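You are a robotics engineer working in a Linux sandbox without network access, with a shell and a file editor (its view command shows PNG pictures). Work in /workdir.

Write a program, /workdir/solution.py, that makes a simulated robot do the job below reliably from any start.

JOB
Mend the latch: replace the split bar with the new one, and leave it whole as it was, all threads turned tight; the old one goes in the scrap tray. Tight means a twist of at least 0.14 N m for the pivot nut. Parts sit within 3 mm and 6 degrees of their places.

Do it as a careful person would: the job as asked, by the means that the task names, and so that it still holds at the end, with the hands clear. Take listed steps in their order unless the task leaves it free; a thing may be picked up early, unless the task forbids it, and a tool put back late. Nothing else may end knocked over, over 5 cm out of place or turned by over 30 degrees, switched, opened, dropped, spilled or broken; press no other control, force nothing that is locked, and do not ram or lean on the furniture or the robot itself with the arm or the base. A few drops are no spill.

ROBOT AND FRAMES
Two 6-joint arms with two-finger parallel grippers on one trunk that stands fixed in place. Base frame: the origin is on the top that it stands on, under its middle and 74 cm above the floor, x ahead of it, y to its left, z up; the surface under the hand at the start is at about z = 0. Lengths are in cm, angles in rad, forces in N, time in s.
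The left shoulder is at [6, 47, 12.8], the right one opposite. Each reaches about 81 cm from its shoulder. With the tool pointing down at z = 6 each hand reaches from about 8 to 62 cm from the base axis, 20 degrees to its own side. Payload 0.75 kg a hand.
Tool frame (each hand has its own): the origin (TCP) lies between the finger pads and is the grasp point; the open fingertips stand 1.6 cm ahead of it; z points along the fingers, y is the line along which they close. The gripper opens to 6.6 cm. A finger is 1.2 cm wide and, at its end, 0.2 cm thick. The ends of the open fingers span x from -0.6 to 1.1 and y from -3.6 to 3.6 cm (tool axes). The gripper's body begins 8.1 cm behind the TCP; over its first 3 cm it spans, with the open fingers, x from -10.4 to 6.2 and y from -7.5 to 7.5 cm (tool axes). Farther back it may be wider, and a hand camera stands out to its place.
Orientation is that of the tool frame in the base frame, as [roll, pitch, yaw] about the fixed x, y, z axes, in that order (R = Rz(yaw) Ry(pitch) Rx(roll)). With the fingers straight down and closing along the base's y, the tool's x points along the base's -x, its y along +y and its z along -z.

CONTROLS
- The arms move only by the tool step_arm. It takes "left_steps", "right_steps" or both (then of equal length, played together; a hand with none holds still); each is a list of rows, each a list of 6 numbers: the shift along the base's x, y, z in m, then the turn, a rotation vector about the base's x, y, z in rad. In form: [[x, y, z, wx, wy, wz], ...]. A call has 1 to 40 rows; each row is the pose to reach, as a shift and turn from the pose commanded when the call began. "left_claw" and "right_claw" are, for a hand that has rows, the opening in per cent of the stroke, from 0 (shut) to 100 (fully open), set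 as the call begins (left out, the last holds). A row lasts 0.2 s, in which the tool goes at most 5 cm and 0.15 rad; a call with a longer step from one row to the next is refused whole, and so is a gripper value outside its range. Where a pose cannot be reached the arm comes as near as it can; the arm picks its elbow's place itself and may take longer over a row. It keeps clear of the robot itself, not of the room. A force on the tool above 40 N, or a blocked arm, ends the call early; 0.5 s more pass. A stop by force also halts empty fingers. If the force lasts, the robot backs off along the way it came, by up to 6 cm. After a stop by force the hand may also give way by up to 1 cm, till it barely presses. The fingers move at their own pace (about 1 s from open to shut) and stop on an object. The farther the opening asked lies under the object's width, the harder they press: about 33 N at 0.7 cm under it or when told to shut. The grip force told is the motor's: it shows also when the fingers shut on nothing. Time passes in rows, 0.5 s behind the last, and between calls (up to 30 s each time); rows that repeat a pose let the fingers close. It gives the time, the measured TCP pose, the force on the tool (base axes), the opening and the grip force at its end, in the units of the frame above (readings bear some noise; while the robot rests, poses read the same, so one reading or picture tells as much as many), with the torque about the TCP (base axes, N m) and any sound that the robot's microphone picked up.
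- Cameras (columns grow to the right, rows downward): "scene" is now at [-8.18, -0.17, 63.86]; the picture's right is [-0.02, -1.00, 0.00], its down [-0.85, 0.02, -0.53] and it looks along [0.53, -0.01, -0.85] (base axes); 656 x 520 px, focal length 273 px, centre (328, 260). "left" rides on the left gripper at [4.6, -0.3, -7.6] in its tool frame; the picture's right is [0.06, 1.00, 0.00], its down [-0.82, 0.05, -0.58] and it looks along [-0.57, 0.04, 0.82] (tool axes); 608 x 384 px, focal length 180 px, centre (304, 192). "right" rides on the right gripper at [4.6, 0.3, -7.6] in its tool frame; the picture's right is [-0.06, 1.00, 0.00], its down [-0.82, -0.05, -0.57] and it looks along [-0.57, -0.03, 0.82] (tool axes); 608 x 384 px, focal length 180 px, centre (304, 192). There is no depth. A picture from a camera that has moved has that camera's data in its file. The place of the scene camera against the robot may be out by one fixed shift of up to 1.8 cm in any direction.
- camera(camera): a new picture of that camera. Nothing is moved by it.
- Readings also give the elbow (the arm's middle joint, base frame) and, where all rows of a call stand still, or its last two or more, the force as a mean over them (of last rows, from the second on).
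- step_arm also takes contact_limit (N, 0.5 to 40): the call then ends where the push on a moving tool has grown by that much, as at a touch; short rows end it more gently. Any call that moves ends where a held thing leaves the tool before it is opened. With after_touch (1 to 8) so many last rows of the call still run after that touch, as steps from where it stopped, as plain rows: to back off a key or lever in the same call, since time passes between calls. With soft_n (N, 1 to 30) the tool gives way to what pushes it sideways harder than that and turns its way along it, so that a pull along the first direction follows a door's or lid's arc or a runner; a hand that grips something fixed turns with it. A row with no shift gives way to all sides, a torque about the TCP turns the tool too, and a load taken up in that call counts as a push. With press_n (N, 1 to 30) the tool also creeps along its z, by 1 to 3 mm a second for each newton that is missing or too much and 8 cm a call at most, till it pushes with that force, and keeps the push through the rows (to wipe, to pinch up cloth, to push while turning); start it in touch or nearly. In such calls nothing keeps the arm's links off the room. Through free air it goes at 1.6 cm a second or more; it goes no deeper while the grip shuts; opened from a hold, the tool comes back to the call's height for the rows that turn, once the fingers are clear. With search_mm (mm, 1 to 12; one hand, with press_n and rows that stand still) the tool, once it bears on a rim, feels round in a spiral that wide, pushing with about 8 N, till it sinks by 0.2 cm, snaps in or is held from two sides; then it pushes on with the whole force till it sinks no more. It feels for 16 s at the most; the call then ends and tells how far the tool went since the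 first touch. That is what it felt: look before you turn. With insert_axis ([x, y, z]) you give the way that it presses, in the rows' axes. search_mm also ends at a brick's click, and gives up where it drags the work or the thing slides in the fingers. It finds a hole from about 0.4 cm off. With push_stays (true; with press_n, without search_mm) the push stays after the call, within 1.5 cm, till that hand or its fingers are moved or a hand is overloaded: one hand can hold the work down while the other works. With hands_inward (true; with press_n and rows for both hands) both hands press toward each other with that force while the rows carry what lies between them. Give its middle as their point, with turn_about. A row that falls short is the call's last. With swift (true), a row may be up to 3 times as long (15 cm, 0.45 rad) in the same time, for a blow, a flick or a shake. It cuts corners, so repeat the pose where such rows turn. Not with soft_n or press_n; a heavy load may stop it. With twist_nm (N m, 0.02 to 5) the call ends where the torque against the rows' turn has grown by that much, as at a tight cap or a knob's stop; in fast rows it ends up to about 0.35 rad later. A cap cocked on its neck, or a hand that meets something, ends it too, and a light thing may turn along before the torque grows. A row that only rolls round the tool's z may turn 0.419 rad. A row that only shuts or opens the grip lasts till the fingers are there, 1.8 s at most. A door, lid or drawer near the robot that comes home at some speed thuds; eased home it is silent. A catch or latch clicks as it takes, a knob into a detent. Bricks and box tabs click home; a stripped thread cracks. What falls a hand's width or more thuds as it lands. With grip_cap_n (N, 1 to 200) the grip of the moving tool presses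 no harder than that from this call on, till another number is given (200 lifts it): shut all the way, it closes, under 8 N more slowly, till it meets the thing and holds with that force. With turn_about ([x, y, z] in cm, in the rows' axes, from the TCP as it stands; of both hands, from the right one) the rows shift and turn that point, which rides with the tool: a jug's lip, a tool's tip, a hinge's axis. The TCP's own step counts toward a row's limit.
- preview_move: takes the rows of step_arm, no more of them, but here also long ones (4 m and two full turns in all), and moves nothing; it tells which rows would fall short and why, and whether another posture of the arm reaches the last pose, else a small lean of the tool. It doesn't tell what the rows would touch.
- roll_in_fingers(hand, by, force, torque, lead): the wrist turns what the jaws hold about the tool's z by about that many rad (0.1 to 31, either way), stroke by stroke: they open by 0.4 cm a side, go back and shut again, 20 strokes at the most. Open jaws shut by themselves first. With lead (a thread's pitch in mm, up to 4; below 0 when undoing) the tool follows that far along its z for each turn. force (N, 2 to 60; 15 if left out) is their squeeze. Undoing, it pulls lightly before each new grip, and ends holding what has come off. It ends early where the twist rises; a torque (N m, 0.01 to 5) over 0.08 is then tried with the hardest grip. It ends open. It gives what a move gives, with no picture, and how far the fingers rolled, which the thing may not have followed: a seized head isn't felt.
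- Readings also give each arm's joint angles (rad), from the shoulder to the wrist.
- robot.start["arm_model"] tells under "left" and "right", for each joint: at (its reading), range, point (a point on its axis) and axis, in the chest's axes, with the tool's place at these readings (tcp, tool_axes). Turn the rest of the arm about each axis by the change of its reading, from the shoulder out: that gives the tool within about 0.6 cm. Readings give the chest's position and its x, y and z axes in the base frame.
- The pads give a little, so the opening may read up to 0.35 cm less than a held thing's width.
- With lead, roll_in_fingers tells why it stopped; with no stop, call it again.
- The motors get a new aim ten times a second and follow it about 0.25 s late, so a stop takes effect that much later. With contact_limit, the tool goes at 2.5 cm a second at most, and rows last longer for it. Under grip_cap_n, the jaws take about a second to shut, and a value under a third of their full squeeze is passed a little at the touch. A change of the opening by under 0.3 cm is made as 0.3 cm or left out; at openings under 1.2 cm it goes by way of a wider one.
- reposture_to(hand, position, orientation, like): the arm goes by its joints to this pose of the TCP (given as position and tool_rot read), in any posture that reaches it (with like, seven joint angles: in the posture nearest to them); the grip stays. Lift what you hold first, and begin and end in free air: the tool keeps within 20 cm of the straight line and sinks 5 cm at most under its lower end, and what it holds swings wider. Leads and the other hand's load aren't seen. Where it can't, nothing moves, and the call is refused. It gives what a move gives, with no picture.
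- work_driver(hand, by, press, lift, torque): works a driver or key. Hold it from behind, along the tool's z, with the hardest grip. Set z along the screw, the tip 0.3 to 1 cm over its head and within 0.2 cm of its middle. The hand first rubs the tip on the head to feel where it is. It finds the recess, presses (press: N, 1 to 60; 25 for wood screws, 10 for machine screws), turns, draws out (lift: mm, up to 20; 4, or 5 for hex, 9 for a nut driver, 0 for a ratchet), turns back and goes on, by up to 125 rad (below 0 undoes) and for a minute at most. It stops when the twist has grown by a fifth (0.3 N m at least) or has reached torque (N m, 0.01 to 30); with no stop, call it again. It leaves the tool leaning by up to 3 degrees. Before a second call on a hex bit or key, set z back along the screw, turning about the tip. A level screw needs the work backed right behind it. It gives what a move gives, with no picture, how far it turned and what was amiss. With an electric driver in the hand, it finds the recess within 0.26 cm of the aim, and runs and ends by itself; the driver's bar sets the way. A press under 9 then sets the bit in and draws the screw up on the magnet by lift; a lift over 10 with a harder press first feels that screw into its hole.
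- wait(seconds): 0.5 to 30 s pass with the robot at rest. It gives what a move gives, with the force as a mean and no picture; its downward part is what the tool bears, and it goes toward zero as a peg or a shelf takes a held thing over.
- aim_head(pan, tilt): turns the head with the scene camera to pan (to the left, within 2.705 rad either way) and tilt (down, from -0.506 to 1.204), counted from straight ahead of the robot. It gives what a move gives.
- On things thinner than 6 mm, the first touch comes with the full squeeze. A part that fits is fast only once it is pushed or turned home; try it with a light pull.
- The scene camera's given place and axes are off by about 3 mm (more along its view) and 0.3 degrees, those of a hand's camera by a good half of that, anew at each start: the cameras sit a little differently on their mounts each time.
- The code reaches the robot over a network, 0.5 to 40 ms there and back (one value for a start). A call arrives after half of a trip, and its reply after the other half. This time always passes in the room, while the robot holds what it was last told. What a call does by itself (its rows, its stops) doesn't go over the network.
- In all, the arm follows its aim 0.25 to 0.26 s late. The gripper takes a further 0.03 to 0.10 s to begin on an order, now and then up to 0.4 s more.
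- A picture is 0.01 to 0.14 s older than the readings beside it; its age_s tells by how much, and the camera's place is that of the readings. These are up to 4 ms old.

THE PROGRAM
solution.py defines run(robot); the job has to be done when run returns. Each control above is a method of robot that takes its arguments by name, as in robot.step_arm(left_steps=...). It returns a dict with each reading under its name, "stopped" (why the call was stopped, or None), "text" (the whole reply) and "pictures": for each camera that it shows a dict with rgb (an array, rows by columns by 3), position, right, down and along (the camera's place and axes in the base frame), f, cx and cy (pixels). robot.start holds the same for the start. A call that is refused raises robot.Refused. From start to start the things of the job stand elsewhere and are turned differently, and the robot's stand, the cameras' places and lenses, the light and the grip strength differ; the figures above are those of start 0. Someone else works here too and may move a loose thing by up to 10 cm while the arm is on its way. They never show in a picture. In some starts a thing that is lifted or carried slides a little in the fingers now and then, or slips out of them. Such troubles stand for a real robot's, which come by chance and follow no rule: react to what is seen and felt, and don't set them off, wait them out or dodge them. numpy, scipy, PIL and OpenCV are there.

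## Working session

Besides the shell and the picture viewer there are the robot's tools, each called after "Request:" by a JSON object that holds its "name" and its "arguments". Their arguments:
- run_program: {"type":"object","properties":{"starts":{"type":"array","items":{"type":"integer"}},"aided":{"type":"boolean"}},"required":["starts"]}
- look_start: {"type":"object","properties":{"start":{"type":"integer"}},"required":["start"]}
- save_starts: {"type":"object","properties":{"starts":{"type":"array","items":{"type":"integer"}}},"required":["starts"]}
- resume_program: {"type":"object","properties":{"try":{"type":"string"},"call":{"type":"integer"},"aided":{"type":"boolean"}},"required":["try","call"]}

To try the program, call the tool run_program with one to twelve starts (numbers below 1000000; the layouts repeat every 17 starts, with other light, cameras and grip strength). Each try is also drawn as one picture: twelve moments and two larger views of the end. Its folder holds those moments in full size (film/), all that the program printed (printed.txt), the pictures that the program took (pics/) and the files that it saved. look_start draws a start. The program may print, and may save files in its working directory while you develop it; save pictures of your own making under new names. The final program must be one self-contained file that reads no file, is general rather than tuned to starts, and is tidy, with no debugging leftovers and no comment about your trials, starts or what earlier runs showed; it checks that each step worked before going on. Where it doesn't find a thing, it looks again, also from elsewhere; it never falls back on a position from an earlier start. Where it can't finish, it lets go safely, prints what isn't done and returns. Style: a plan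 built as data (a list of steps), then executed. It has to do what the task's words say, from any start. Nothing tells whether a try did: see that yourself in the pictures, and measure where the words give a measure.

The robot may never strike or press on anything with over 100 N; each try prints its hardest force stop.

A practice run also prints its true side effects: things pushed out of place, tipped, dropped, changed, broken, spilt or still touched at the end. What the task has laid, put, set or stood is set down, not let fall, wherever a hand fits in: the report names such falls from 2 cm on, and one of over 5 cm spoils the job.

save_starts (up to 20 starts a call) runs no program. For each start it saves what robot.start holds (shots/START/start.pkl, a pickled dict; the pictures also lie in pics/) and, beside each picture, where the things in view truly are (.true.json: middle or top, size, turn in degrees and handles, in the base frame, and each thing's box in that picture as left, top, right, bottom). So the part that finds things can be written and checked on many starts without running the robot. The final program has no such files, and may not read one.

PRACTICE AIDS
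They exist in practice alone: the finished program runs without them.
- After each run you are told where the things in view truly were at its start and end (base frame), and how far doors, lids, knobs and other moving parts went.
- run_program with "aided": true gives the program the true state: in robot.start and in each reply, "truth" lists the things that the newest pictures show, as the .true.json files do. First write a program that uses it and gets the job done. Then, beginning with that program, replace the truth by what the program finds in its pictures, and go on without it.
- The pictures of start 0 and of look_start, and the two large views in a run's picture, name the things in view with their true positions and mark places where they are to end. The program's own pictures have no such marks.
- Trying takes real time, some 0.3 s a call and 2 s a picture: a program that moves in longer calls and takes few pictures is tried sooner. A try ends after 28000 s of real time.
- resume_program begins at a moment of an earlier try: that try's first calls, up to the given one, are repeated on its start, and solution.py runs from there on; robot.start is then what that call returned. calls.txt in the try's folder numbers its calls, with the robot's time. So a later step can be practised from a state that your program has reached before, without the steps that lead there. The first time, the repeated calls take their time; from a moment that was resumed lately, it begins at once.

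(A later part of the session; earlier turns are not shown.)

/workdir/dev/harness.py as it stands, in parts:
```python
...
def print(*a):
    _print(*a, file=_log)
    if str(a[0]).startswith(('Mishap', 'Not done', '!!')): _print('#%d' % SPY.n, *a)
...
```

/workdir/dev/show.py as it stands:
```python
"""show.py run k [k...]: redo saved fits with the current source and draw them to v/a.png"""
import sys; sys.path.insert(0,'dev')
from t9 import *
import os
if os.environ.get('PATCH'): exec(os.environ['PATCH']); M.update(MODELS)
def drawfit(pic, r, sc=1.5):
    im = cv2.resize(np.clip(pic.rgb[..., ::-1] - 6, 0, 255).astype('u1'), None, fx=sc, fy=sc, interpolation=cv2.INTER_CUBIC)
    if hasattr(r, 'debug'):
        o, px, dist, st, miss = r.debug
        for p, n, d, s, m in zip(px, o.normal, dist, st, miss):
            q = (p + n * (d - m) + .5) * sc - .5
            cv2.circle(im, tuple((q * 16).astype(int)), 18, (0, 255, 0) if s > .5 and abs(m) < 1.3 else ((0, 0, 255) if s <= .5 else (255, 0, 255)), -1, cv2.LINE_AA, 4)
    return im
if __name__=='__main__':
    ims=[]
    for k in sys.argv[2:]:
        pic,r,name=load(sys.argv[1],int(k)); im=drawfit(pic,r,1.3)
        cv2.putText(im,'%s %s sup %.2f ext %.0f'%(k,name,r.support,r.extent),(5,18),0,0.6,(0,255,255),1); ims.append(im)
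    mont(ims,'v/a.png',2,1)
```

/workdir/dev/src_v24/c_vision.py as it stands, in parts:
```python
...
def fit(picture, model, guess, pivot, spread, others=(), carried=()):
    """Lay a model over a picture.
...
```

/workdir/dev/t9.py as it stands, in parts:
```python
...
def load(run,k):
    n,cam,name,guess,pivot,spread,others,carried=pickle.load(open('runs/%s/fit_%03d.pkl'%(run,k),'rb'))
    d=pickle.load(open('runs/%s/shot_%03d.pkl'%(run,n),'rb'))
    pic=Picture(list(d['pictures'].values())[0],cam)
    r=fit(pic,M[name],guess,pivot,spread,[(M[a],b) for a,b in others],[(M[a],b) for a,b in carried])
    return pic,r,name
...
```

View /workdir/v/a.png

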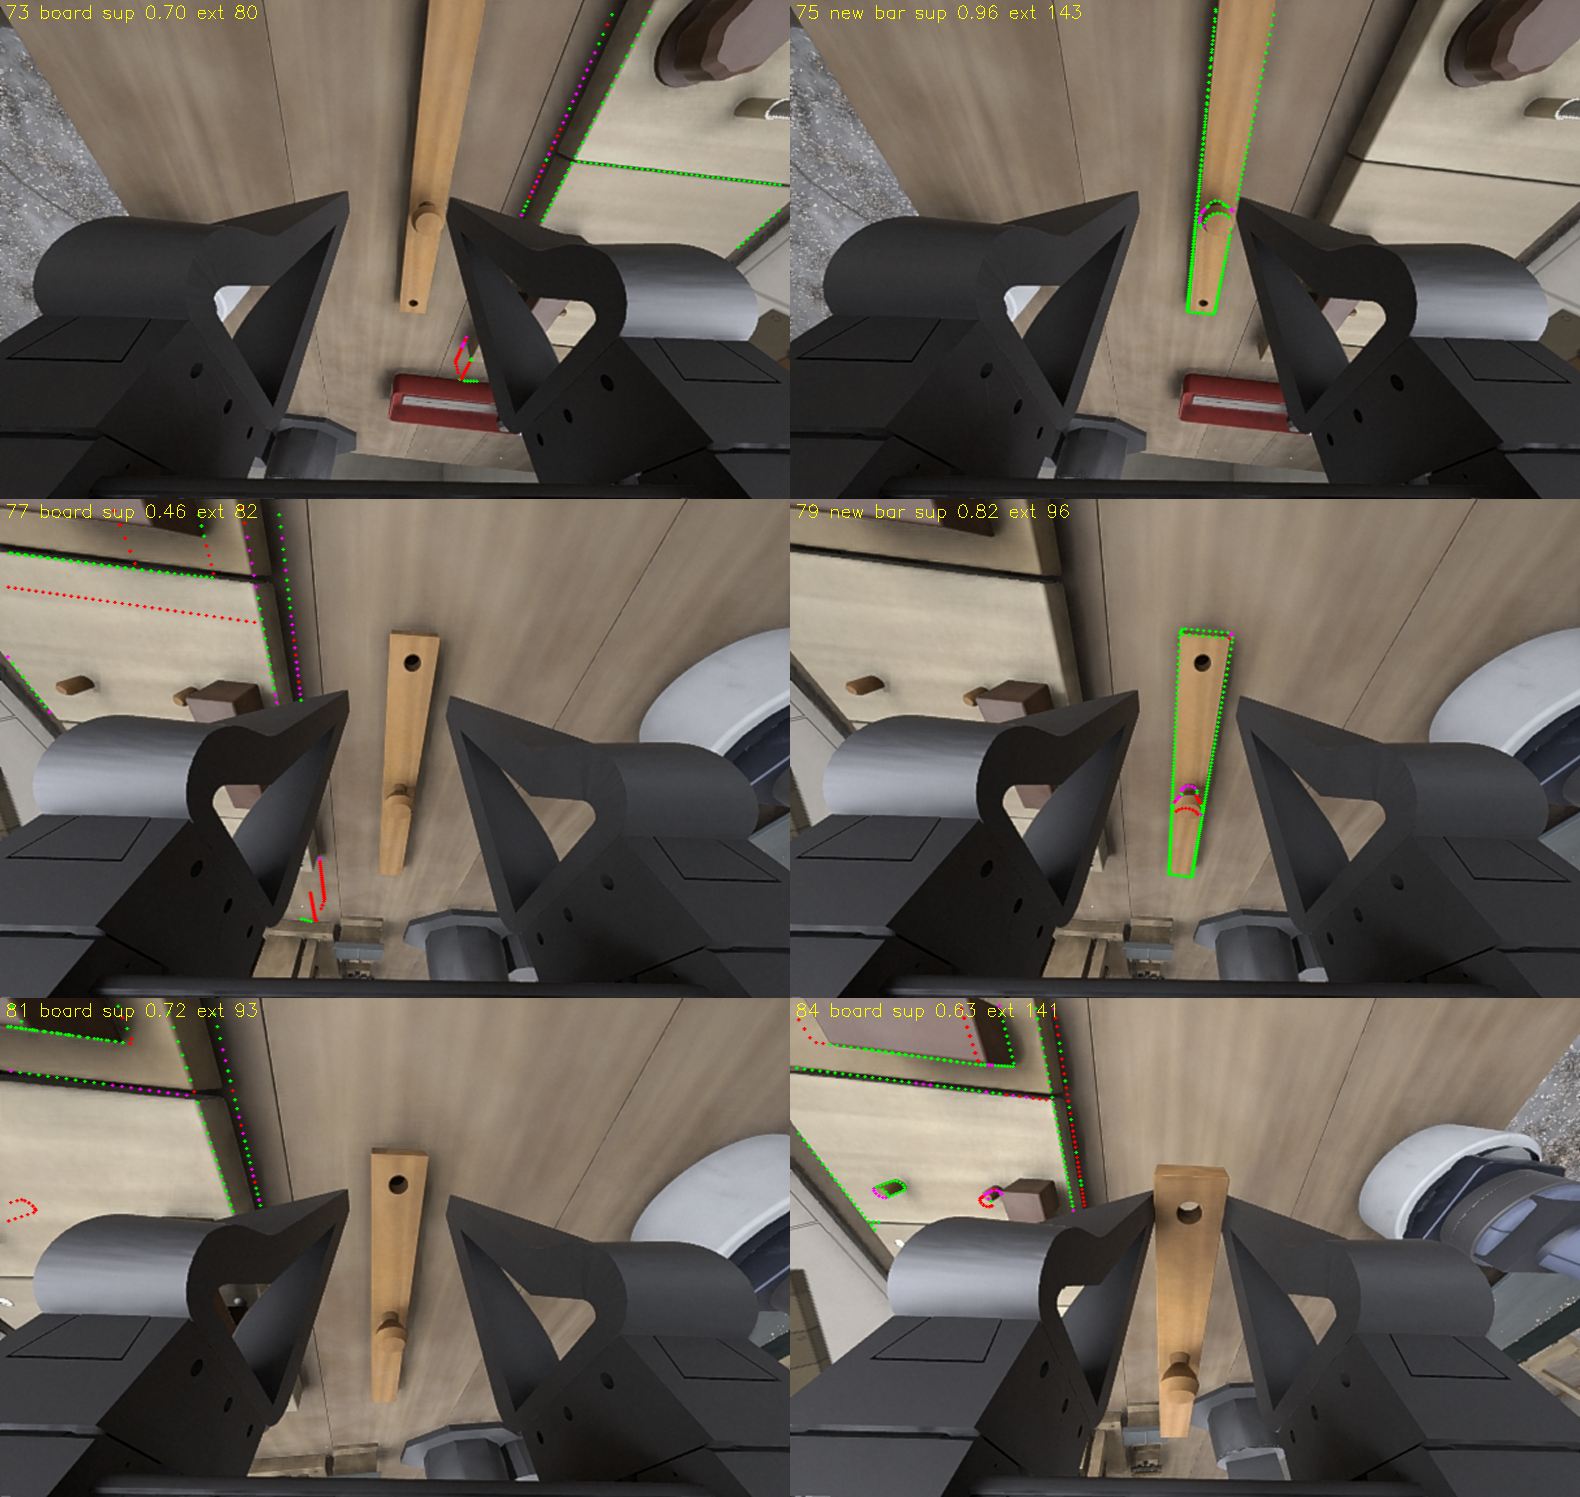

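```bash
cd /workdir && python3 - <<'E'
import pickle,glob,numpy as np
np.set_printoptions(precision=2,suppress=True,linewidth=200)
for r in sorted(glob.glob('runs/028_*')):
    print(r)
    for f in sorted(glob.glob(r+'/state_*.pkl'))[1:5]:
        s=pickle.load(open(f,'rb'))
        print('  ',f[-7:-4],*[np.r_[h['error'][:3],h['error'][3:]*57.3].round(1) for h in s['hands']])
E
dev/l.py 028_start24 100 128 "split bar,board" 200
```

```text
runs/028_start12
   096 [-0.8  0.3  0.2 -1.3  1.6  1. ] [0. 0. 0. 0. 0. 0.]
   113 [-0.8  0.3  0.2 -1.3  1.6  1. ] [-1.   0.3  1.1  2.7  3.3 -2.4]
   157 [-1.2  0.3  0.3 -0.3  2.1  1.2] [-0.9  0.8  0.9  2.3  1.5 -3.3]
   196 [-0.9  0.3  0.1 -1.1  0.7  0.9] [-0.9  0.8  0.9  2.3  1.5 -3.3]
runs/028_start13
   087 [-0.4 -0.7 -0.3  3.  -3.   0.6] [0. 0. 0. 0. 0. 0.]
   104 [-0.5 -1.  -0.5  2.3 -3.9  1.5] [0. 0. 0. 0. 0. 0.]
   152 [ 0.3 -0.7 -0.1  1.2 -1.9 -0.6] [-0.8 -0.4  0.5  0.7 -0.8 -0.6]
   301 [-0.6 -0.8 -0.4  3.1 -2.9  0.9] [-0.8 -0.4  0.5  0.7 -0.8 -0.6]
runs/028_start14
   090 [-0.6  0.2  0.2  1.  -0.7 -2.5] [0. 0. 0. 0. 0. 0.]
   113 [-0.5  0.   0.2  1.  -1.2 -2.1] [0. 0. 0. 0. 0. 0.]
   155 [-0.5  0.   0.1  0.8 -1.4 -2.8] [-0.3 -0.1  0.2 -1.5  1.2 -2. ]
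   196 [-0.6  0.1  0.2  1.3 -0.9 -2.3] [-0.3 -0.1  0.2 -1.5  1.2 -2. ]
runs/028_start15
   090 [ 0.4 -0.  -0.2  2.7  0.8 -3. ] [0. 0. 0. 0. 0. 0.]
   107 [ 0.6 -0.  -0.4  3.2 -0.1 -2.6] [0. 0. 0. 0. 0. 0.]
   154 [ 0.4 -0.1 -0.3  3.   0.7 -2.9] [ 0.3 -0.1  0.2  0.2  0.2  3.4]
   196 [ 0.4 -0.  -0.3  3.   0.6 -2.8] [ 0.3 -0.1  0.2  0.2  0.2  3.4]
runs/028_start16
   101 [-0.1 -0.8  0.1 -0.4 -2.  -3.2] [ 0.2 -0.3 -0.4 -2.6 -2.4 -2.3]
   118 [-0.1 -0.8  0.1 -0.4 -2.  -3.2] [ 0.2 -0.4 -0.3 -3.1 -1.5 -1.3]
   140 [-0.1 -0.8  0.1 -0.4 -2.  -3.2] [ 0.1 -0.3 -0.4 -2.9 -1.8 -2.3]
   187 [-0.1 -0.8  0.1 -0.4 -2.  -3.2] [ 0.1 -0.3 -0.4 -2.8 -1.9 -2.3]
runs/028_start18
   092 [-0.7  0.8  0.2  2.1  1.6 -1.4] [0. 0. 0. 0. 0. 0.]
   110 [-0.5  0.9  0.   2.5  0.7 -1.2] [0. 0. 0. 0. 0. 0.]
   147 [ 0.3  1.1  0.3  1.6  2.  -2.5] [-0.9  0.7  0.2  2.6  0.7 -2.6]
   188 [-0.6  0.8  0.2  2.1  1.3 -1.3] [-0.9  0.7  0.2  2.6  0.7 -2.6]
runs/028_start20
   096 [0. 0. 0. 0. 0. 0.] [ 1.1  0.4 -0.3 -0.5 -1.   4.5]
   114 [0. 0. 0. 0. 0. 0.] [ 1.3  0.3 -0.3 -0.8 -0.7  4.8]
   137 [0. 0. 0. 0. 0. 0.] [ 1.1  0.4 -0.3 -0.6 -0.9  4.5]
   296 [0. 0. 0. 0. 0. 0.] [ 1.1  0.4 -0.3 -0.7 -0.9  4.5]
runs/028_start24
   089 [-0.5 -0.8  0.4  0.6 -0.3 -3.6] [0. 0. 0. 0. 0. 0.]
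   105 [-0.6 -0.8  0.4  0.7 -0.6 -3.2] [0. 0. 0. 0. 0. 0.]
   143 [ 1.5 -1.4 -2.6  0.1 -4.5 -3. ] [-0.5 -0.7  0.1 -2.9 -2.8  4.9]
   272 [-0.6 -0.8  0.4  1.1 -0.7 -3.3] [-0.5 -0.7  0.1 -2.9 -2.8  4.9]
runs/028_start28
   087 [ 1.2  1.2  0.   1.6  0.3 -6.2] [0. 0. 0. 0. 0. 0.]
   103 [ 1.3  1.2  0.   1.6 -0.2 -5.8] [0. 0. 0. 0. 0. 0.]
   144 [ 1.3  1.  -0.1  1.8 -1.4 -5.9] [ 1.5  0.1 -0.1 -3.7  0.3  0.6]
   186 [ 1.2  1.2 -0.   1.7  0.4 -6.1] [ 1.5  0.1 -0.1 -3.7  0.3  0.6]
runs/028_start6
   094 [0. 0. 0. 0. 0. 0.] [ 0.4  0.3 -0.  -0.5 -1.6 -0.5]
   110 [0. 0. 0. 0. 0. 0.] [ 0.5  0.1 -0.  -1.  -1.4  0. ]
   136 [0. 0. 0. 0. 0. 0.] [ 0.4  0.3 -0.1 -0.8 -1.3 -0.5]
   177 [0. 0. 0. 0. 0. 0.] [ 0.4  0.3 -0.1 -0.7 -1.4 -0.5]
runs/028_start8
   089 [-0.6 -0.2 -0.4  2.2 -5.4 -3.3] [0. 0. 0. 0. 0. 0.]
   106 [-0.6 -0.2 -0.4  2.2 -5.4 -3.3] [-0.5 -0.3  0.2 -0.4  3.3 -5.5]
   158 [-0.7 -0.2 -0.5  2.6 -5.8 -2.6] [-1.1  0.5  0.3  0.5  2.5 -6.5]
   199 [-0.8 -0.2 -0.5  2.5 -5.8 -2.5] [-1.1  0.5  0.3  0.5  2.5 -6.5]
runs/028_start9
   090 [-0.5 -0.   0.1  3.5 -2.4 -4.2] [0. 0. 0. 0. 0. 0.]
   107 [-0.5 -0.2 -0.1  2.8 -4.  -3.3] [0. 0. 0. 0. 0. 0.]
   145 [-0.4 -0.2  0.   2.5 -3.7 -4.8] [-0.5 -0.5  0.  -2.2 -0.8 -1.8]
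   201 [-0.5 -0.1  0.   3.6 -2.9 -4. ] [-0.2 -0.3 -0.5 -1.7 -1.6 -0.9]
#100 camera left split bar[37.7,6.0,4.2] y-90.0 t0
   fit23 board sup 0.93 ext 111 at [37.02 17.24 -0.1] yaw 0.2 tilt 0.2
   fit24 staple sup 0.88 ext 85 at [31.64 3.81 6.07] yaw -90.7 tilt 1.3
#101 l t185 2x[-0.05 0.37 -0.87 0.01 -0.02 0.01] p [32.26,5.33,8.36] r [-3.127,0.009,1.627] F [5.4,-9.0,-1.0] w 2.28
#102 l t188 9x[-0.09 -0.06 -5. 0.02 0.01 0.] {'contact_limit': 8} p [32.32,5.29,5.39] r [-3.134,0.018,1.629] F [2.6,-2.9,2.9] w 2.28 ["stopped in row 9 : the force on the tool changed by as much as wa
#103 l t189 1x[0 0 0 0 0 0.] {claw: 59.09} p [32.34,5.24,5.39] r [-3.135,0.019,1.629] F [1.9,-2.2,-0.4] w 3.88
#104 l t190 4x[0.09 -0.09 5.75 -0.01 -0.01 0.] p [32.32,5.2,10.04] r [-3.126,0.004,1.625] F [0.5,-0.8,-2.7] w 3.88
#105 camera left split bar[37.7,6.0,4.2] y-90.0 t0
   fit25 board sup 0.95 ext 167 at [37.07 17.21 0.] yaw 0.1 tilt 0.1
   fit26 staple sup 0.80 ext 92 at [31.67 4.36 2.22] yaw -90.3 tilt 0.2
   fit27 staple sup 0.79 ext 91 at [31.68 4.33 2.19] yaw -90.4 tilt 1.0
   fit28 staple sup 0.00 ext 0 at [58.1 -32.75 0.] yaw 126.0 tilt 0.0
   fit29 staple sup 0.00 ext 0 at [54.03 -26.43 2.9] yaw 126.0 tilt 0.0
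   fit30 staple sup 0.00 ext 0 at [58.55 -22.4 0.] yaw 126.0 tilt 0.0
   fit31 staple sup 0.00 ext 0 at [60.35 -35.9 0.] yaw 126.0 tilt 0.0
@@@ step 2 pull the staple off and lay it aside OK calls 105 real 184 s
#106 l t195 7x[5.21 12.59 -1.4 0.01 0.01 -0.] {claw: 65.15} p [37.63,17.51,10.22] r [-3.138,0.031,1.632] F [0.3,0.2,1.1] w 4.28
#107 camera left split bar[37.7,6.0,4.2] y-90.0 t0
   fit32 board sup 0.96 ext 198 at [37.03 17.12 -0.01] yaw 0.3 tilt 0.1
#108 l t197 3x[-0.27 -0.13 -3.04 0.01 0.01 0.] p [37.64,17.56,7.5] r [-3.136,0.023,1.633] F [1.7,-0.1,2.2] w 4.28
#109 camera left split bar[37.7,6.0,4.2] y-90.0 t0
   fit33 board sup 0.97 ext 202 at [37.11 17.16 -0.02] yaw 0.1 tilt 0.2
#110 l t200 3x[-0.1 0.05 -3.82 0.01 0 -0.] {'contact_limit': 12} p [37.5,17.67,3.83] r [-3.138,0.019,1.632] F [-0.3,1.3,7.5] w 4.28
#111 l t201 1x[0 0 0 0 0 0.] {claw: 0.0} p [37.57,17.67,3.82] r [-3.14,0.019,1.632] F [1.3,-0.4,6.1] w 2.75
#112 camera left split bar[37.7,6.0,4.2] y-90.0 t0
   fit34 board sup 0.95 ext 169 at [37.08 17.23 0.01] yaw 0.2 tilt 0.1
   fit35 old bar sup 0.76 ext 84 at [37.04 5.16 2.11] yaw 0.2 tilt 0.3
   fit36 old bar sup 0.76 ext 84 at [37.05 5.15 2.11] yaw 0.2 tilt 0.4
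#113 l t203 6x[0.05 0 0 0 0 0.1] p [37.61,17.72,3.82] r [-3.136,0.018,1.721] F [1.5,1.2,6.0] w 2.75
#114 camera left split bar[38.7,6.1,4.2] y-85.0 t0
   fit37 board sup 0.94 ext 148 at [37.03 17.21 -0.] yaw 0.0 tilt 0.0
   fit38 old bar sup 0.79 ext 90 at [38.12 5.25 2.11] yaw 5.3 tilt 0.3
   fit39 old bar sup 0.79 ext 91 at [38.12 5.25 2.11] yaw 5.3 tilt 0.3
#115 l t208 10x[0.2 -0.18 6.02 -0.02 -0.02 0.] {'contact_limit': 20} p [37.35,17.89,8.13] r [-3.124,0.003,1.73] F [-0.1,0.7,-4.5] w 2.75
#116 camera left split bar[38.6,6.4,8.3] y-84.0 t1
   fit40 board sup 0.99 ext 146 at [37.08 17.16 -0.02] yaw -0.1 tilt 0.1
   fit41 old bar sup 0.84 ext 93 at [37.97 5.5 6.25] yaw 6.1 tilt 0.9
   fit42 old bar sup 0.84 ext 94 at [37.97 5.51 6.26] yaw 6.1 tilt 0.9
#117 l t213 18x[-23.06 -5.1 0.16 -0.01 0.01 -0.1] p [14.59,12.33,9.22] r [3.138,0.023,1.627] F [2.1,-6.5,-0.7] w 2.75
#118 camera left split bar[14.7,0.7,9.8] y-90.0 t1
   fit43 board sup 0.61 ext 63 at [36.98 17.5 -0.08] yaw 0.2 tilt 0.9
   fit44 board sup 0.88 ext 83 at [34.46 17.78 1.66] yaw -0.3 tilt 4.2
   fit45 old bar sup 0.89 ext 104 at [16.45 -0.77 4.7] yaw 0.6 tilt 4.8
#119 l t216 3x[-2.32 0.78 -1.95 0.03 0.09 -0.01] p [12.47,13.05,7.95] r [-3.068,0.012,1.622] F [0.8,-0.2,0.7] w 2.75
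#120 l t218 10x[0.05 -0.05 -4.14 0.01 0 -0.01] {'contact_limit': 8} p [12.32,13.0,3.78] r [-3.058,0.007,1.616] F [-0.2,-0.4,0.9] w 2.75
#121 l t219 1x[0 0 0 0 0 0.] {claw: 65.15} p [12.31,13.02,3.77] r [-3.058,0.007,1.616] F [-0.3,1.0,1.4] w 4.35
#122 l t220 4x[0.07 -0.3 5.9 -0.03 -0.01 0.01] p [12.22,13.21,8.78] r [-3.056,0.002,1.615] F [0.3,-0.4,-4.1] w 4.35
#123 camera left split bar[11.8,1.4,2.0] y-90.0 t0
   fit46 board sup 0.75 ext 45 at [36.87 17.33 -0.01] yaw 0.3 tilt 0.3
   fit47 board sup 0.81 ext 47 at [36.29 17.4 0.34] yaw 0.1 tilt 0.8
   fit48 old bar sup 0.77 ext 87 at [13.8 0.04 -2.51] yaw 0.5 tilt 1.6
   fit49 old bar sup 0.93 ext 97 at [13.85 0.04 -3.07] yaw 0.6 tilt 1.5
#124 l t226 18x[10.07 24.73 18.84 0.11 0.02 1.58] p [22.43,37.27,28.06] r [-3.138,-0.066,-3.088] F [-0.3,-0.4,-2.7] w 4.35
#125 r t230 18x[-10.25 35.11 -21.23 -0.04 -0.03 1.58] {claw: 65.15} p [13.72,-1.62,4.32] r [-3.117,-0.002,-1.564] F [-1.1,1.3,2.0] w 4.28
#126 camera right split bar[11.8,1.4,2.0] y-90.0 t0
   fit50 board sup 0.61 ext 29 at [35.45 16.53 1.14] yaw -1.9 tilt 2.5
   fit51 old bar sup 0.49 ext 92 at [11.2 -0.17 -3.17] yaw -5.6 tilt 3.2
   fit52 old bar sup 0.73 ext 119 at [11.47 0.63 -0.62] yaw -5.6 tilt 6.1
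   fit53 old bar sup 0.11 ext 7 at [15.36 36.54 -0.11] yaw 162.1 tilt 0.5
   fit54 old bar sup 0.21 ext 11 at [15.85 37.99 1.33] yaw -16.5 tilt 6.0
   fit55 old bar sup 0.76 ext 136 at [11.86 3.74 0.2] yaw 174.4 tilt 3.9
   fit56 old bar sup 0.58 ext 122 at [11.81 3.3 0.16] yaw -5.6 tilt 4.2
   fit57 old bar sup 0.19 ext 8 at [15.91 43.87 0.36] yaw 170.3 tilt 4.2
   fit58 old bar sup 0.15 ext 5 at [18.43 44.01 0.74] yaw -5.7 tilt 2.9
Mishap: the old bar has moved
#127 r t237 4x[-0.04 0.08 7.73 0.02 0 0.01] p [13.58,-1.81,10.33] r [-3.124,-0.017,-1.564] F [-0.1,0.3,-3.2] w 4.28
#128 r t239 7x[-2.59 -2.09 -4.78 0.06 0.1 -0.11] {claw: 65.15} p [11.19,-3.54,7.24] r [3.066,0.082,-1.674] F [-1.1,0.3,2.7] w 4.28
```

```bash
cd /workdir && python3 dev/show.py 028_start13 72 77 81 92; python3 - <<'E'
import re,glob
for f in sorted(glob.glob('/workdir/runs/02[3-8]*/log.txt')):
    prev=None;n=0
    for l in open(f):
        m=re.match(r'#(\d+) (\S+) (\S+)',l)
        if m: n=int(m.group(1)); cam=m.group(3); prev=None; continue
        m=re.match(r'\s+fit(\d+) board sup (\S+) ext (\S+) .* change (.*)',l)
        if m and cam!='scene':
            cur=(float(m.group(2)),float(m.group(3)),m.group(4))
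            if prev and cur[0]>prev[0]+0.15 and cur[0]>0.55 and cur[1]>50: print(f.split('/')[3],n,m.group(1),prev[:2],cur)
            prev=cur
E
```

```text
024_start14 126 42 (0.66, 57.0) (0.83, 67.0, '[-0.28  0.36  0.95] [-0.31  1.99 -0.17]')
024_start14 139 52 (0.47, 93.0) (0.63, 107.0, '[ 2.45 -1.07 -1.35] [ 0.19 -2.02  0.89]')
024_start14 140 55 (0.41, 63.0) (0.63, 106.0, '[ 2.46 -1.07 -1.37] [ 0.22 -2.11  0.9 ]')
024_start9 116 42 (0.76, 107.0) (0.93, 124.0, '[-0.25  0.42  0.63] [1.42 1.9  0.39]')
028_start24 118 44 (0.61, 63.0) (0.88, 83.0, '[-1.89  0.57  3.19] [ 0.86  4.1  -0.38]')
028_start24 158 84 (0.41, 107.0) (0.63, 141.0, '[ 1.2  -0.18 -1.27] [-1.53 -1.12 -0.48]')
028_start8 152 74 (0.3, 52.0) (0.71, 120.0, '[ 2.21 -0.66 -1.67] [-1.65 -2.69  0.79]')
```

View /workdir/v/a.png

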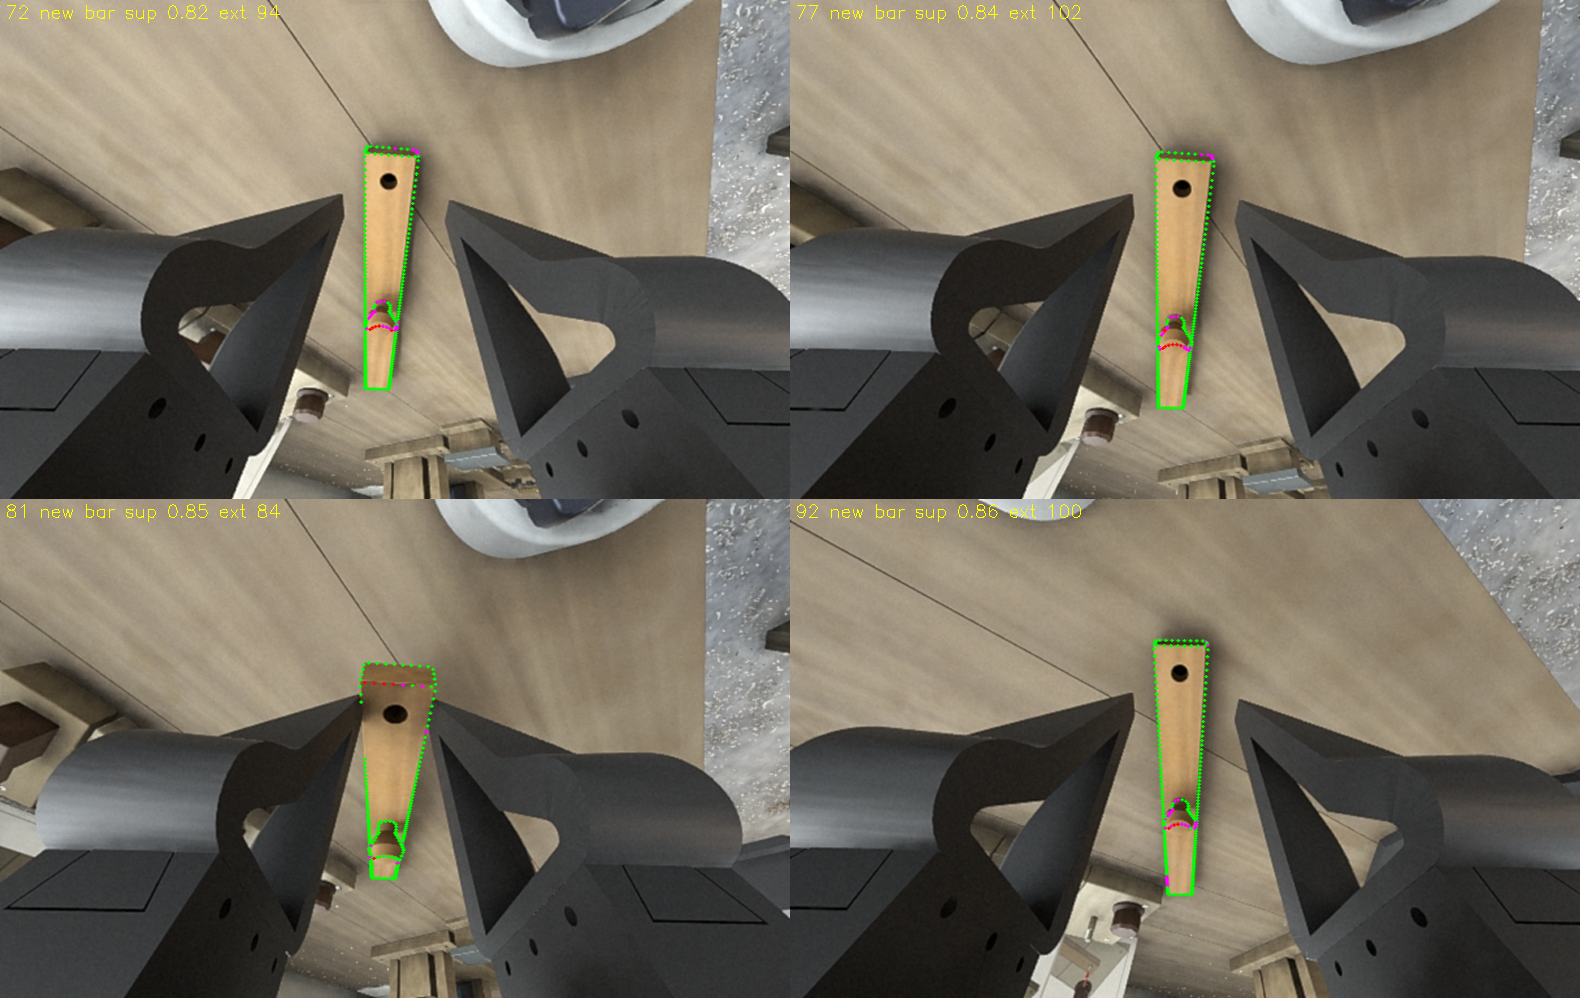

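```bash
cd /workdir && dev/l.py 028_start13 176 301 "new bar" 170 | cut -c1-170 | grep -v "2x\[0 0 -0.25" | head -150
```

```text
#176 l t308 2x[-0.13 -0.52 1.08 -0.03 0 0.] p [6.55,12.71,6.07] r [3.133,-0.068,-2.601] F [0.6,-2.2,-2.4] w 4.3
#177 l t309 2x[-0.05 -0.31 -0.48 0.01 0 -0.] p [6.42,12.62,6.05] r [3.136,-0.07,-2.602] F [0.1,5.1,0.1] w 4.3
#178 l t310 2x[0.34 -0.23 0.2 0 0 0.] p [6.43,12.49,6.27] r [3.136,-0.072,-2.604] F [-0.3,4.5,-1.8] w 4.3
#179 camera left new bar[16.8,17.7,2.0] y31.0 t0
   fit93 board sup 0.75 ext 21 at [36.77 18.51 0.51] yaw 1.4 tilt 1.2
   fit94 board sup 0.58 ext 16 at [36.04 18.1 0.53] yaw 1.2 tilt 1.9
   fit95 new bar sup 0.83 ext 101 at [15.8 17.54 0.62] yaw 123.4 tilt 0.4
   fit96 new bar sup 0.84 ext 102 at [15.8 17.56 0.59] yaw 123.3 tilt 1.1
#180 l t314 3x[0.11 0.33 -3.89 0.01 0 0.01] {'contact_limit': 12} p [6.65,12.25,2.82] r [-3.136,-0.075,-2.602] F [0.1,-1.1,2.4] w 4.3
#181 l t315 1x[0 0 0 0 0 0.] {claw: 0.0} p [6.65,12.29,2.77] r [-3.14,-0.073,-2.601] F [-0.4,1.5,2.8] w 2.75
#182 l t318 12x[0.03 -0.42 7.43 -0.03 0 0.] {'contact_limit': 20} p [6.68,12.31,9.05] r [3.138,-0.07,-2.604] F [-1.0,0.0,-5.1] w 2.75
#183 camera left new bar[17.0,17.8,8.1] y31.0 t1
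   fit97 board sup 0.61 ext 7 at [36.7 18.6 -0.41] yaw 1.8 tilt 0.7
   fit98 board sup 0.70 ext 7 at [36.17 18.93 -0.02] yaw 2.1 tilt 0.5
   fit99 new bar sup 0.91 ext 104 at [15.97 17.51 6.37] yaw 123.1 tilt 0.4
#184 l t326 27x[30.99 5.89 -0.22 -0.1 -0.13 -2.05] p [37.3,17.95,9.36] r [-3.061,0.028,1.637] F [-5.9,4.0,-2.1] w 2.75
#185 camera left new bar[38.5,6.2,8.2] y-85.0 t2
   fit101 new bar sup 0.86 ext 96 at [37.64 5.63 6.07] yaw 4.7 tilt 3.2
#186 l t327 2x[0.12 -0.07 -0.55 -0.05 -0.02 0.02] p [37.68,17.71,8.25] r [-3.077,0.073,1.653] F [6.2,-5.1,-0.5] w 2.75
#187 camera left new bar[38.9,6.0,7.7] y-85.0 t1
   fit103 new bar sup 0.90 ext 99 at [38.13 5.24 5.61] yaw 5.3 tilt 0.6
#188 l t330 9x[-0.42 -0.09 -1.31 0.02 0.01 -0.01] p [37.53,17.81,8.02] r [-3.086,0.073,1.66] F [0.7,-0.8,2.4] w 2.75
#189 l t332 9x[0.08 -0.11 -0.09 0.01 0 -0.] p [37.59,17.73,7.85] r [-3.086,0.066,1.658] F [1.5,-0.6,2.0] w 2.75
#198 camera left new bar[38.8,5.9,4.9] y-85.0 t3
   fit105 new bar sup 0.91 ext 95 at [37.98 5.28 2.88] yaw 5.3 tilt 3.1
#199 l t341 2x[0.36 0.32 0.97 -0.07 -0.02 0.02] p [37.6,17.71,6.32] r [-3.091,0.117,1.665] F [3.5,-1.8,4.3] w 2.75
#202 camera left new bar[38.9,5.9,4.9] y-84.0 t3
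   fit107 new bar sup 0.90 ext 91 at [38.08 5.26 2.87] yaw 5.5 tilt 3.0
#203 l t344 2x[-0.05 0.17 0.06 -0.05 0 0.] p [37.68,17.79,6.35] r [-3.091,0.175,1.67] F [1.1,-2.1,5.7] w 2.75
#206 camera left new bar[38.9,5.9,4.9] y-84.0 t3
   fit109 new bar sup 0.90 ext 88 at [38.11 5.26 2.87] yaw 5.6 tilt 2.9
#207 l t348 2x[0 0.12 0.05 -0.05 0 0.] p [37.78,17.85,6.37] r [-3.098,0.234,1.674] F [0.5,-0.6,8.9] w 2.75
#210 camera left new bar[39.0,5.9,4.9] y-84.0 t3
   fit111 new bar sup 0.92 ext 85 at [38.21 5.24 2.85] yaw 5.8 tilt 3.0
#211 l t351 2x[-0.08 0.18 0.05 -0.05 -0.01 -0.] p [37.88,17.91,6.35] r [-3.103,0.293,1.672] F [0.4,-1.1,14.1] w 2.75
#214 camera left new bar[39.0,5.9,4.9] y-84.0 t3
   fit113 new bar sup 0.93 ext 84 at [38.21 5.23 2.85] yaw 5.7 tilt 2.9
#215 l t355 2x[0 0.13 0 -0.05 0 0.] p [37.97,17.98,6.36] r [-3.103,0.349,1.674] F [-0.9,2.3,18.4] w 2.75
#218 camera left new bar[39.0,5.9,4.9] y-84.0 t3
   fit116 new bar sup 0.91 ext 79 at [38.21 5.21 2.84] yaw 5.7 tilt 2.9
#219 l t358 2x[-0.01 0.12 0 -0.05 0 0.] p [38.06,17.99,6.23] r [-3.108,0.409,1.673] F [-1.9,3.5,24.2] w 2.75
#222 camera left new bar[39.0,5.9,4.9] y-84.0 t3
   fit119 new bar sup 0.91 ext 74 at [38.17 5.19 2.88] yaw 5.5 tilt 2.7
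#223 l t362 2x[0 0.11 0 -0.04 0 0.] p [38.17,17.96,5.93] r [-3.106,0.457,1.675] F [-1.8,2.0,24.2] w 2.75
Mishap: the new bar does not go on
#224 l t365 8x[0.37 -0.18 4.25 -0.01 -0.01 0.01] {'contact_limit': 20} p [38.01,17.99,6.74] r [-3.082,0.431,1.684] F [0.3,-1.8,1.6] w 2.75 ["stopped in row 8 : the force 
#225 l t366 3x[0.06 0.26 -1.48 -0.01 -0.01 0.] p [38.09,18.04,5.44] r [-3.095,0.445,1.678] F [0.0,-1.2,2.9] w 2.75
#226 l t367 1x[0 0 0 0 0 0.] {claw: 65.15} p [38.06,18.12,5.28] r [-3.093,0.447,1.686] F [1.0,-2.2,1.5] w 4.27
Mishap: the new bar is caught
#227 l t368 4x[0.33 -0.19 7.1 -0.01 -0.01 0.] p [38.15,18.2,11.07] r [-3.084,0.436,1.691] F [0.2,-0.2,-4.7] w 4.27
#228 l t370 7x[-0.6 -0.67 -1.34 0.41 0.05 -0.04] {claw: 65.15} p [37.82,17.62,10.76] r [-3.087,0.035,1.644] F [-3.2,4.2,-0.1] w 4.27
#229 camera left new bar[38.8,6.1,4.2] y-85.0 t0
   fit121 new bar sup 0.87 ext 91 at [37.97 5.47 2.46] yaw 5.2 tilt 0.9
#230 l t372 3x[-0.65 0.34 -2.82 0.01 0.02 -0.01] p [37.4,17.83,8.3] r [-3.084,0.037,1.644] F [1.0,-1.2,3.3] w 4.27
#231 camera left new bar[38.8,6.1,4.2] y-85.0 t0
   fit123 new bar sup 0.85 ext 98 at [37.97 5.5 2.33] yaw 5.2 tilt 0.8
#232 l t375 3x[-0.08 0.08 -3.75 0 0 0.] {'contact_limit': 12} p [37.27,17.9,4.6] r [-3.079,0.031,1.646] F [1.7,0.3,2.3] w 4.27
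#233 l t376 2x[0.48 -0.48 0.34 -0.01 -0.01 0.01] p [37.37,17.81,4.52] r [-3.08,0.033,1.646] F [-5.7,5.6,-0.4] w 4.27
#234 l t377 1x[0 0 0 0 0 0.] {claw: 0.0} p [37.5,17.82,4.53] r [-3.084,0.033,1.648] F [-3.6,3.8,0.6] w 2.75
#235 l t380 9x[0.02 -0.02 5.46 -0.01 -0.01 -0.] {'contact_limit': 20} p [37.41,17.76,8.63] r [-3.074,0.026,1.646] F [0.3,-0.4,-5.2] w 2.75
#236 camera left new bar[38.8,6.1,8.2] y-84.0 t1
   fit125 new bar sup 0.88 ext 102 at [37.99 5.37 6.14] yaw 5.7 tilt 1.0
#237 l t382 3x[-0.12 0.19 0.45 -0.01 0 -0.01] p [37.51,17.65,9.47] r [-3.087,0.042,1.642] F [4.8,-3.0,-2.5] w 2.75
#238 camera left new bar[38.8,5.9,9.2] y-84.0 t1
   fit127 new bar sup 0.93 ext 108 at [38.09 5.19 7.11] yaw 5.5 tilt 0.3
#239 l t383 2x[0 0.29 -2.01 0.02 0.02 0.] p [37.55,17.64,8.7] r [-3.089,0.042,1.635] F [1.0,-0.7,2.1] w 2.75
#240 camera left new bar[38.8,5.9,8.4] y-85.0 t1
   fit129 new bar sup 0.91 ext 105 at [38.01 5.16 6.34] yaw 5.0 tilt 0.2
#241 l t386 9x[-0.31 -0.1 -1.14 0 0 -0.] p [37.4,17.85,7.49] r [-3.093,0.045,1.645] F [1.2,-0.6,1.7] w 2.75
#242 l t388 9x[0.17 -0.16 0.07 0.01 0.01 0.] p [37.56,17.69,7.53] r [-3.083,0.037,1.646] F [0.6,-0.1,2.4] w 2.75
#251 camera left new bar[38.7,5.9,5.5] y-85.0 t0
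   fit131 new bar sup 0.90 ext 103 at [37.96 5.2 3.47] yaw 5.2 tilt 0.3
#252 l t398 8x[0.02 0.07 0 0 0 -0.] p [37.58,17.7,5.87] r [-3.091,0.03,1.634] F [2.1,-0.7,8.4] w 2.75
#253 camera left new bar[38.6,5.9,5.1] y-86.0 t2
   fit133 new bar sup 0.88 ext 98 at [37.86 5.27 3.03] yaw 4.4 tilt 2.3
#254 l t400 2x[0.36 0.23 0.97 -0.05 -0.01 0.03] p [37.62,17.74,5.94] r [-3.089,0.077,1.665] F [6.1,-4.9,1.6] w 2.75
#257 camera left new bar[39.0,6.0,5.5] y-84.0 t1
   fit135 new bar sup 0.92 ext 101 at [38.2 5.28 3.44] yaw 5.9 tilt 0.5
#258 l t404 8x[-0.01 0.09 -0.01 0 0 -0.] p [37.6,17.82,5.87] r [-3.091,0.08,1.66] F [2.4,-2.5,1.5] w 2.75
#259 camera left new bar[38.9,6.0,5.4] y-84.0 t1
   fit137 new bar sup 0.90 ext 99 at [38.1 5.35 3.36] yaw 5.6 tilt 0.5
#260 l t407 8x[0.03 0.1 -0.01 0.01 0 -0.] p [37.51,17.87,5.86] r [-3.091,0.072,1.656] F [-1.3,-0.8,0.4] w 2.75
#261 camera left new bar[38.8,6.1,5.3] y-85.0 t1
   fit139 new bar sup 0.89 ext 99 at [38.02 5.4 3.23] yaw 5.4 tilt 0.9
#262 l t410 8x[0.12 -0.01 0 0 -0.01 -0.] p [37.54,17.87,5.62] r [-3.098,0.073,1.653] F [-1.1,-0.6,-1.3] w 2.75
#264 camera left new bar[38.8,6.1,4.9] y-85.0 t2
   fit141 new bar sup 0.89 ext 96 at [38.05 5.41 2.86] yaw 5.3 tilt 1.8
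#265 l t412 2x[0.32 0.32 0.29 -0.03 0 0.01] p [37.72,17.9,5.49] r [-3.08,0.103,1.667] F [2.5,-5.3,0.6] w 2.75
#268 camera left new bar[39.0,6.1,4.9] y-84.0 t1
   fit143 new bar sup 0.90 ext 97 at [38.21 5.42 2.86] yaw 5.8 tilt 0.4
#269 l t417 8x[-0.14 -0.03 0.01 0 0.01 0.] p [37.63,17.92,5.29] r [-3.07,0.112,1.669] F [-2.6,-1.2,0.0] w 2.75
Mishap: the new bar does not go on
#270 l t419 8x[-0.02 0.09 4.18 0 0 0.01] {'contact_limit': 20} p [37.54,18.58,8.25] r [-3.061,0.086,1.675] F [0.3,0.5,-5.2] w 2.75
#271 camera left new bar[39.0,6.8,7.5] y-84.0 t2
   fit145 new bar sup 0.90 ext 97 at [38.15 6.18 5.38] yaw 6.4 tilt 2.5
#272 l t421 2x[-0.2 0.46 0.81 -0.03 -0.02 0.01] {'contact_limit': 20} p [37.76,18.65,9.66] r [-3.087,0.119,1.684] F [6.9,-5.7,-1.9] w 2.75
#273 l t422 3x[-0.01 -1.3 -0.72 0 0 -0.02] p [37.65,18.03,9.28] r [-3.091,0.124,1.672] F [-5.5,4.5,-1.6] w 2.75
#274 camera left new bar[39.1,6.3,9.0] y-84.0 t1
   fit147 new bar sup 0.94 ext 101 at [38.27 5.49 6.94] yaw 6.1 tilt 0.6
#275 l t424 2x[-0.29 0.17 -1.33 0.02 0.01 -0.01] p [37.75,17.96,8.46] r [-3.093,0.122,1.663] F [1.4,0.0,2.1] w 2.75
#276 camera left new bar[39.0,6.1,8.2] y-84.0 t0
   fit149 new bar sup 0.90 ext 99 at [38.26 5.4 6.08] yaw 5.6 tilt 0.3
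#277 l t427 9x[-0.13 -0.07 -0.91 0 0 -0.01] p [37.62,17.91,7.59] r [-3.093,0.117,1.66] F [0.6,0.1,2.1] w 2.75
#286 camera left new bar[38.8,5.9,5.6] y-85.0 t0
   fit151 new bar sup 0.87 ext 94 at [38.02 5.2 3.49] yaw 5.2 tilt 0.1
#287 l t437 8x[0 0.07 -0.01 0 0 -0.] p [37.55,17.83,5.58] r [-3.093,0.108,1.647] F [1.5,-0.6,1.8] w 2.75
#294 camera left new bar[38.6,6.0,4.2] y-85.0 t0
   fit153 new bar sup 0.89 ext 97 at [37.87 5.24 2.11] yaw 4.6 tilt 0.2
#295 l t444 1x[0 0 0.5 0 0 0.] p [37.58,17.84,4.57] r [-3.096,0.113,1.65] F [1.2,0.0,5.3] w 2.75
#296 camera left new bar[38.6,6.0,4.2] y-85.0 t0
   fit155 new bar sup 0.90 ext 98 at [37.87 5.24 2.11] yaw 4.7 tilt 0.1
#297 l t446 4x[-0.08 0.05 0 0 0 -0.04] p [37.57,17.87,4.58] r [-3.098,0.117,1.609] F [0.5,-1.3,0.3] w 2.75
#298 camera left new bar[38.1,6.0,4.2] y-88.0 t0
   fit157 new bar sup 0.89 ext 95 at [37.38 5.25 2.11] yaw 2.4 tilt 0.1
#299 l t447 1x[0 0 0 0 0 0.] {claw: 65.15} p [37.38,17.89,4.57] r [-3.089,0.115,1.607] F [0.5,-0.1,2.1] w 4.27
#300 l t448 4x[0.45 -0.3 6.3 -0.02 -0.03 0.01] p [37.63,17.81,9.54] r [-3.093,0.115,1.615] F [-0.2,1.3,-3.3] w 4.27
#301 camera left new bar[38.1,6.0,4.2] y-88.0 t0
   fit159 new bar sup 0.90 ext 95 at [37.34 5.3 2.16] yaw 2.4 tilt 0.0
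@@@ step 4 set the new bar on the stud OK calls 301 real 541 s
```

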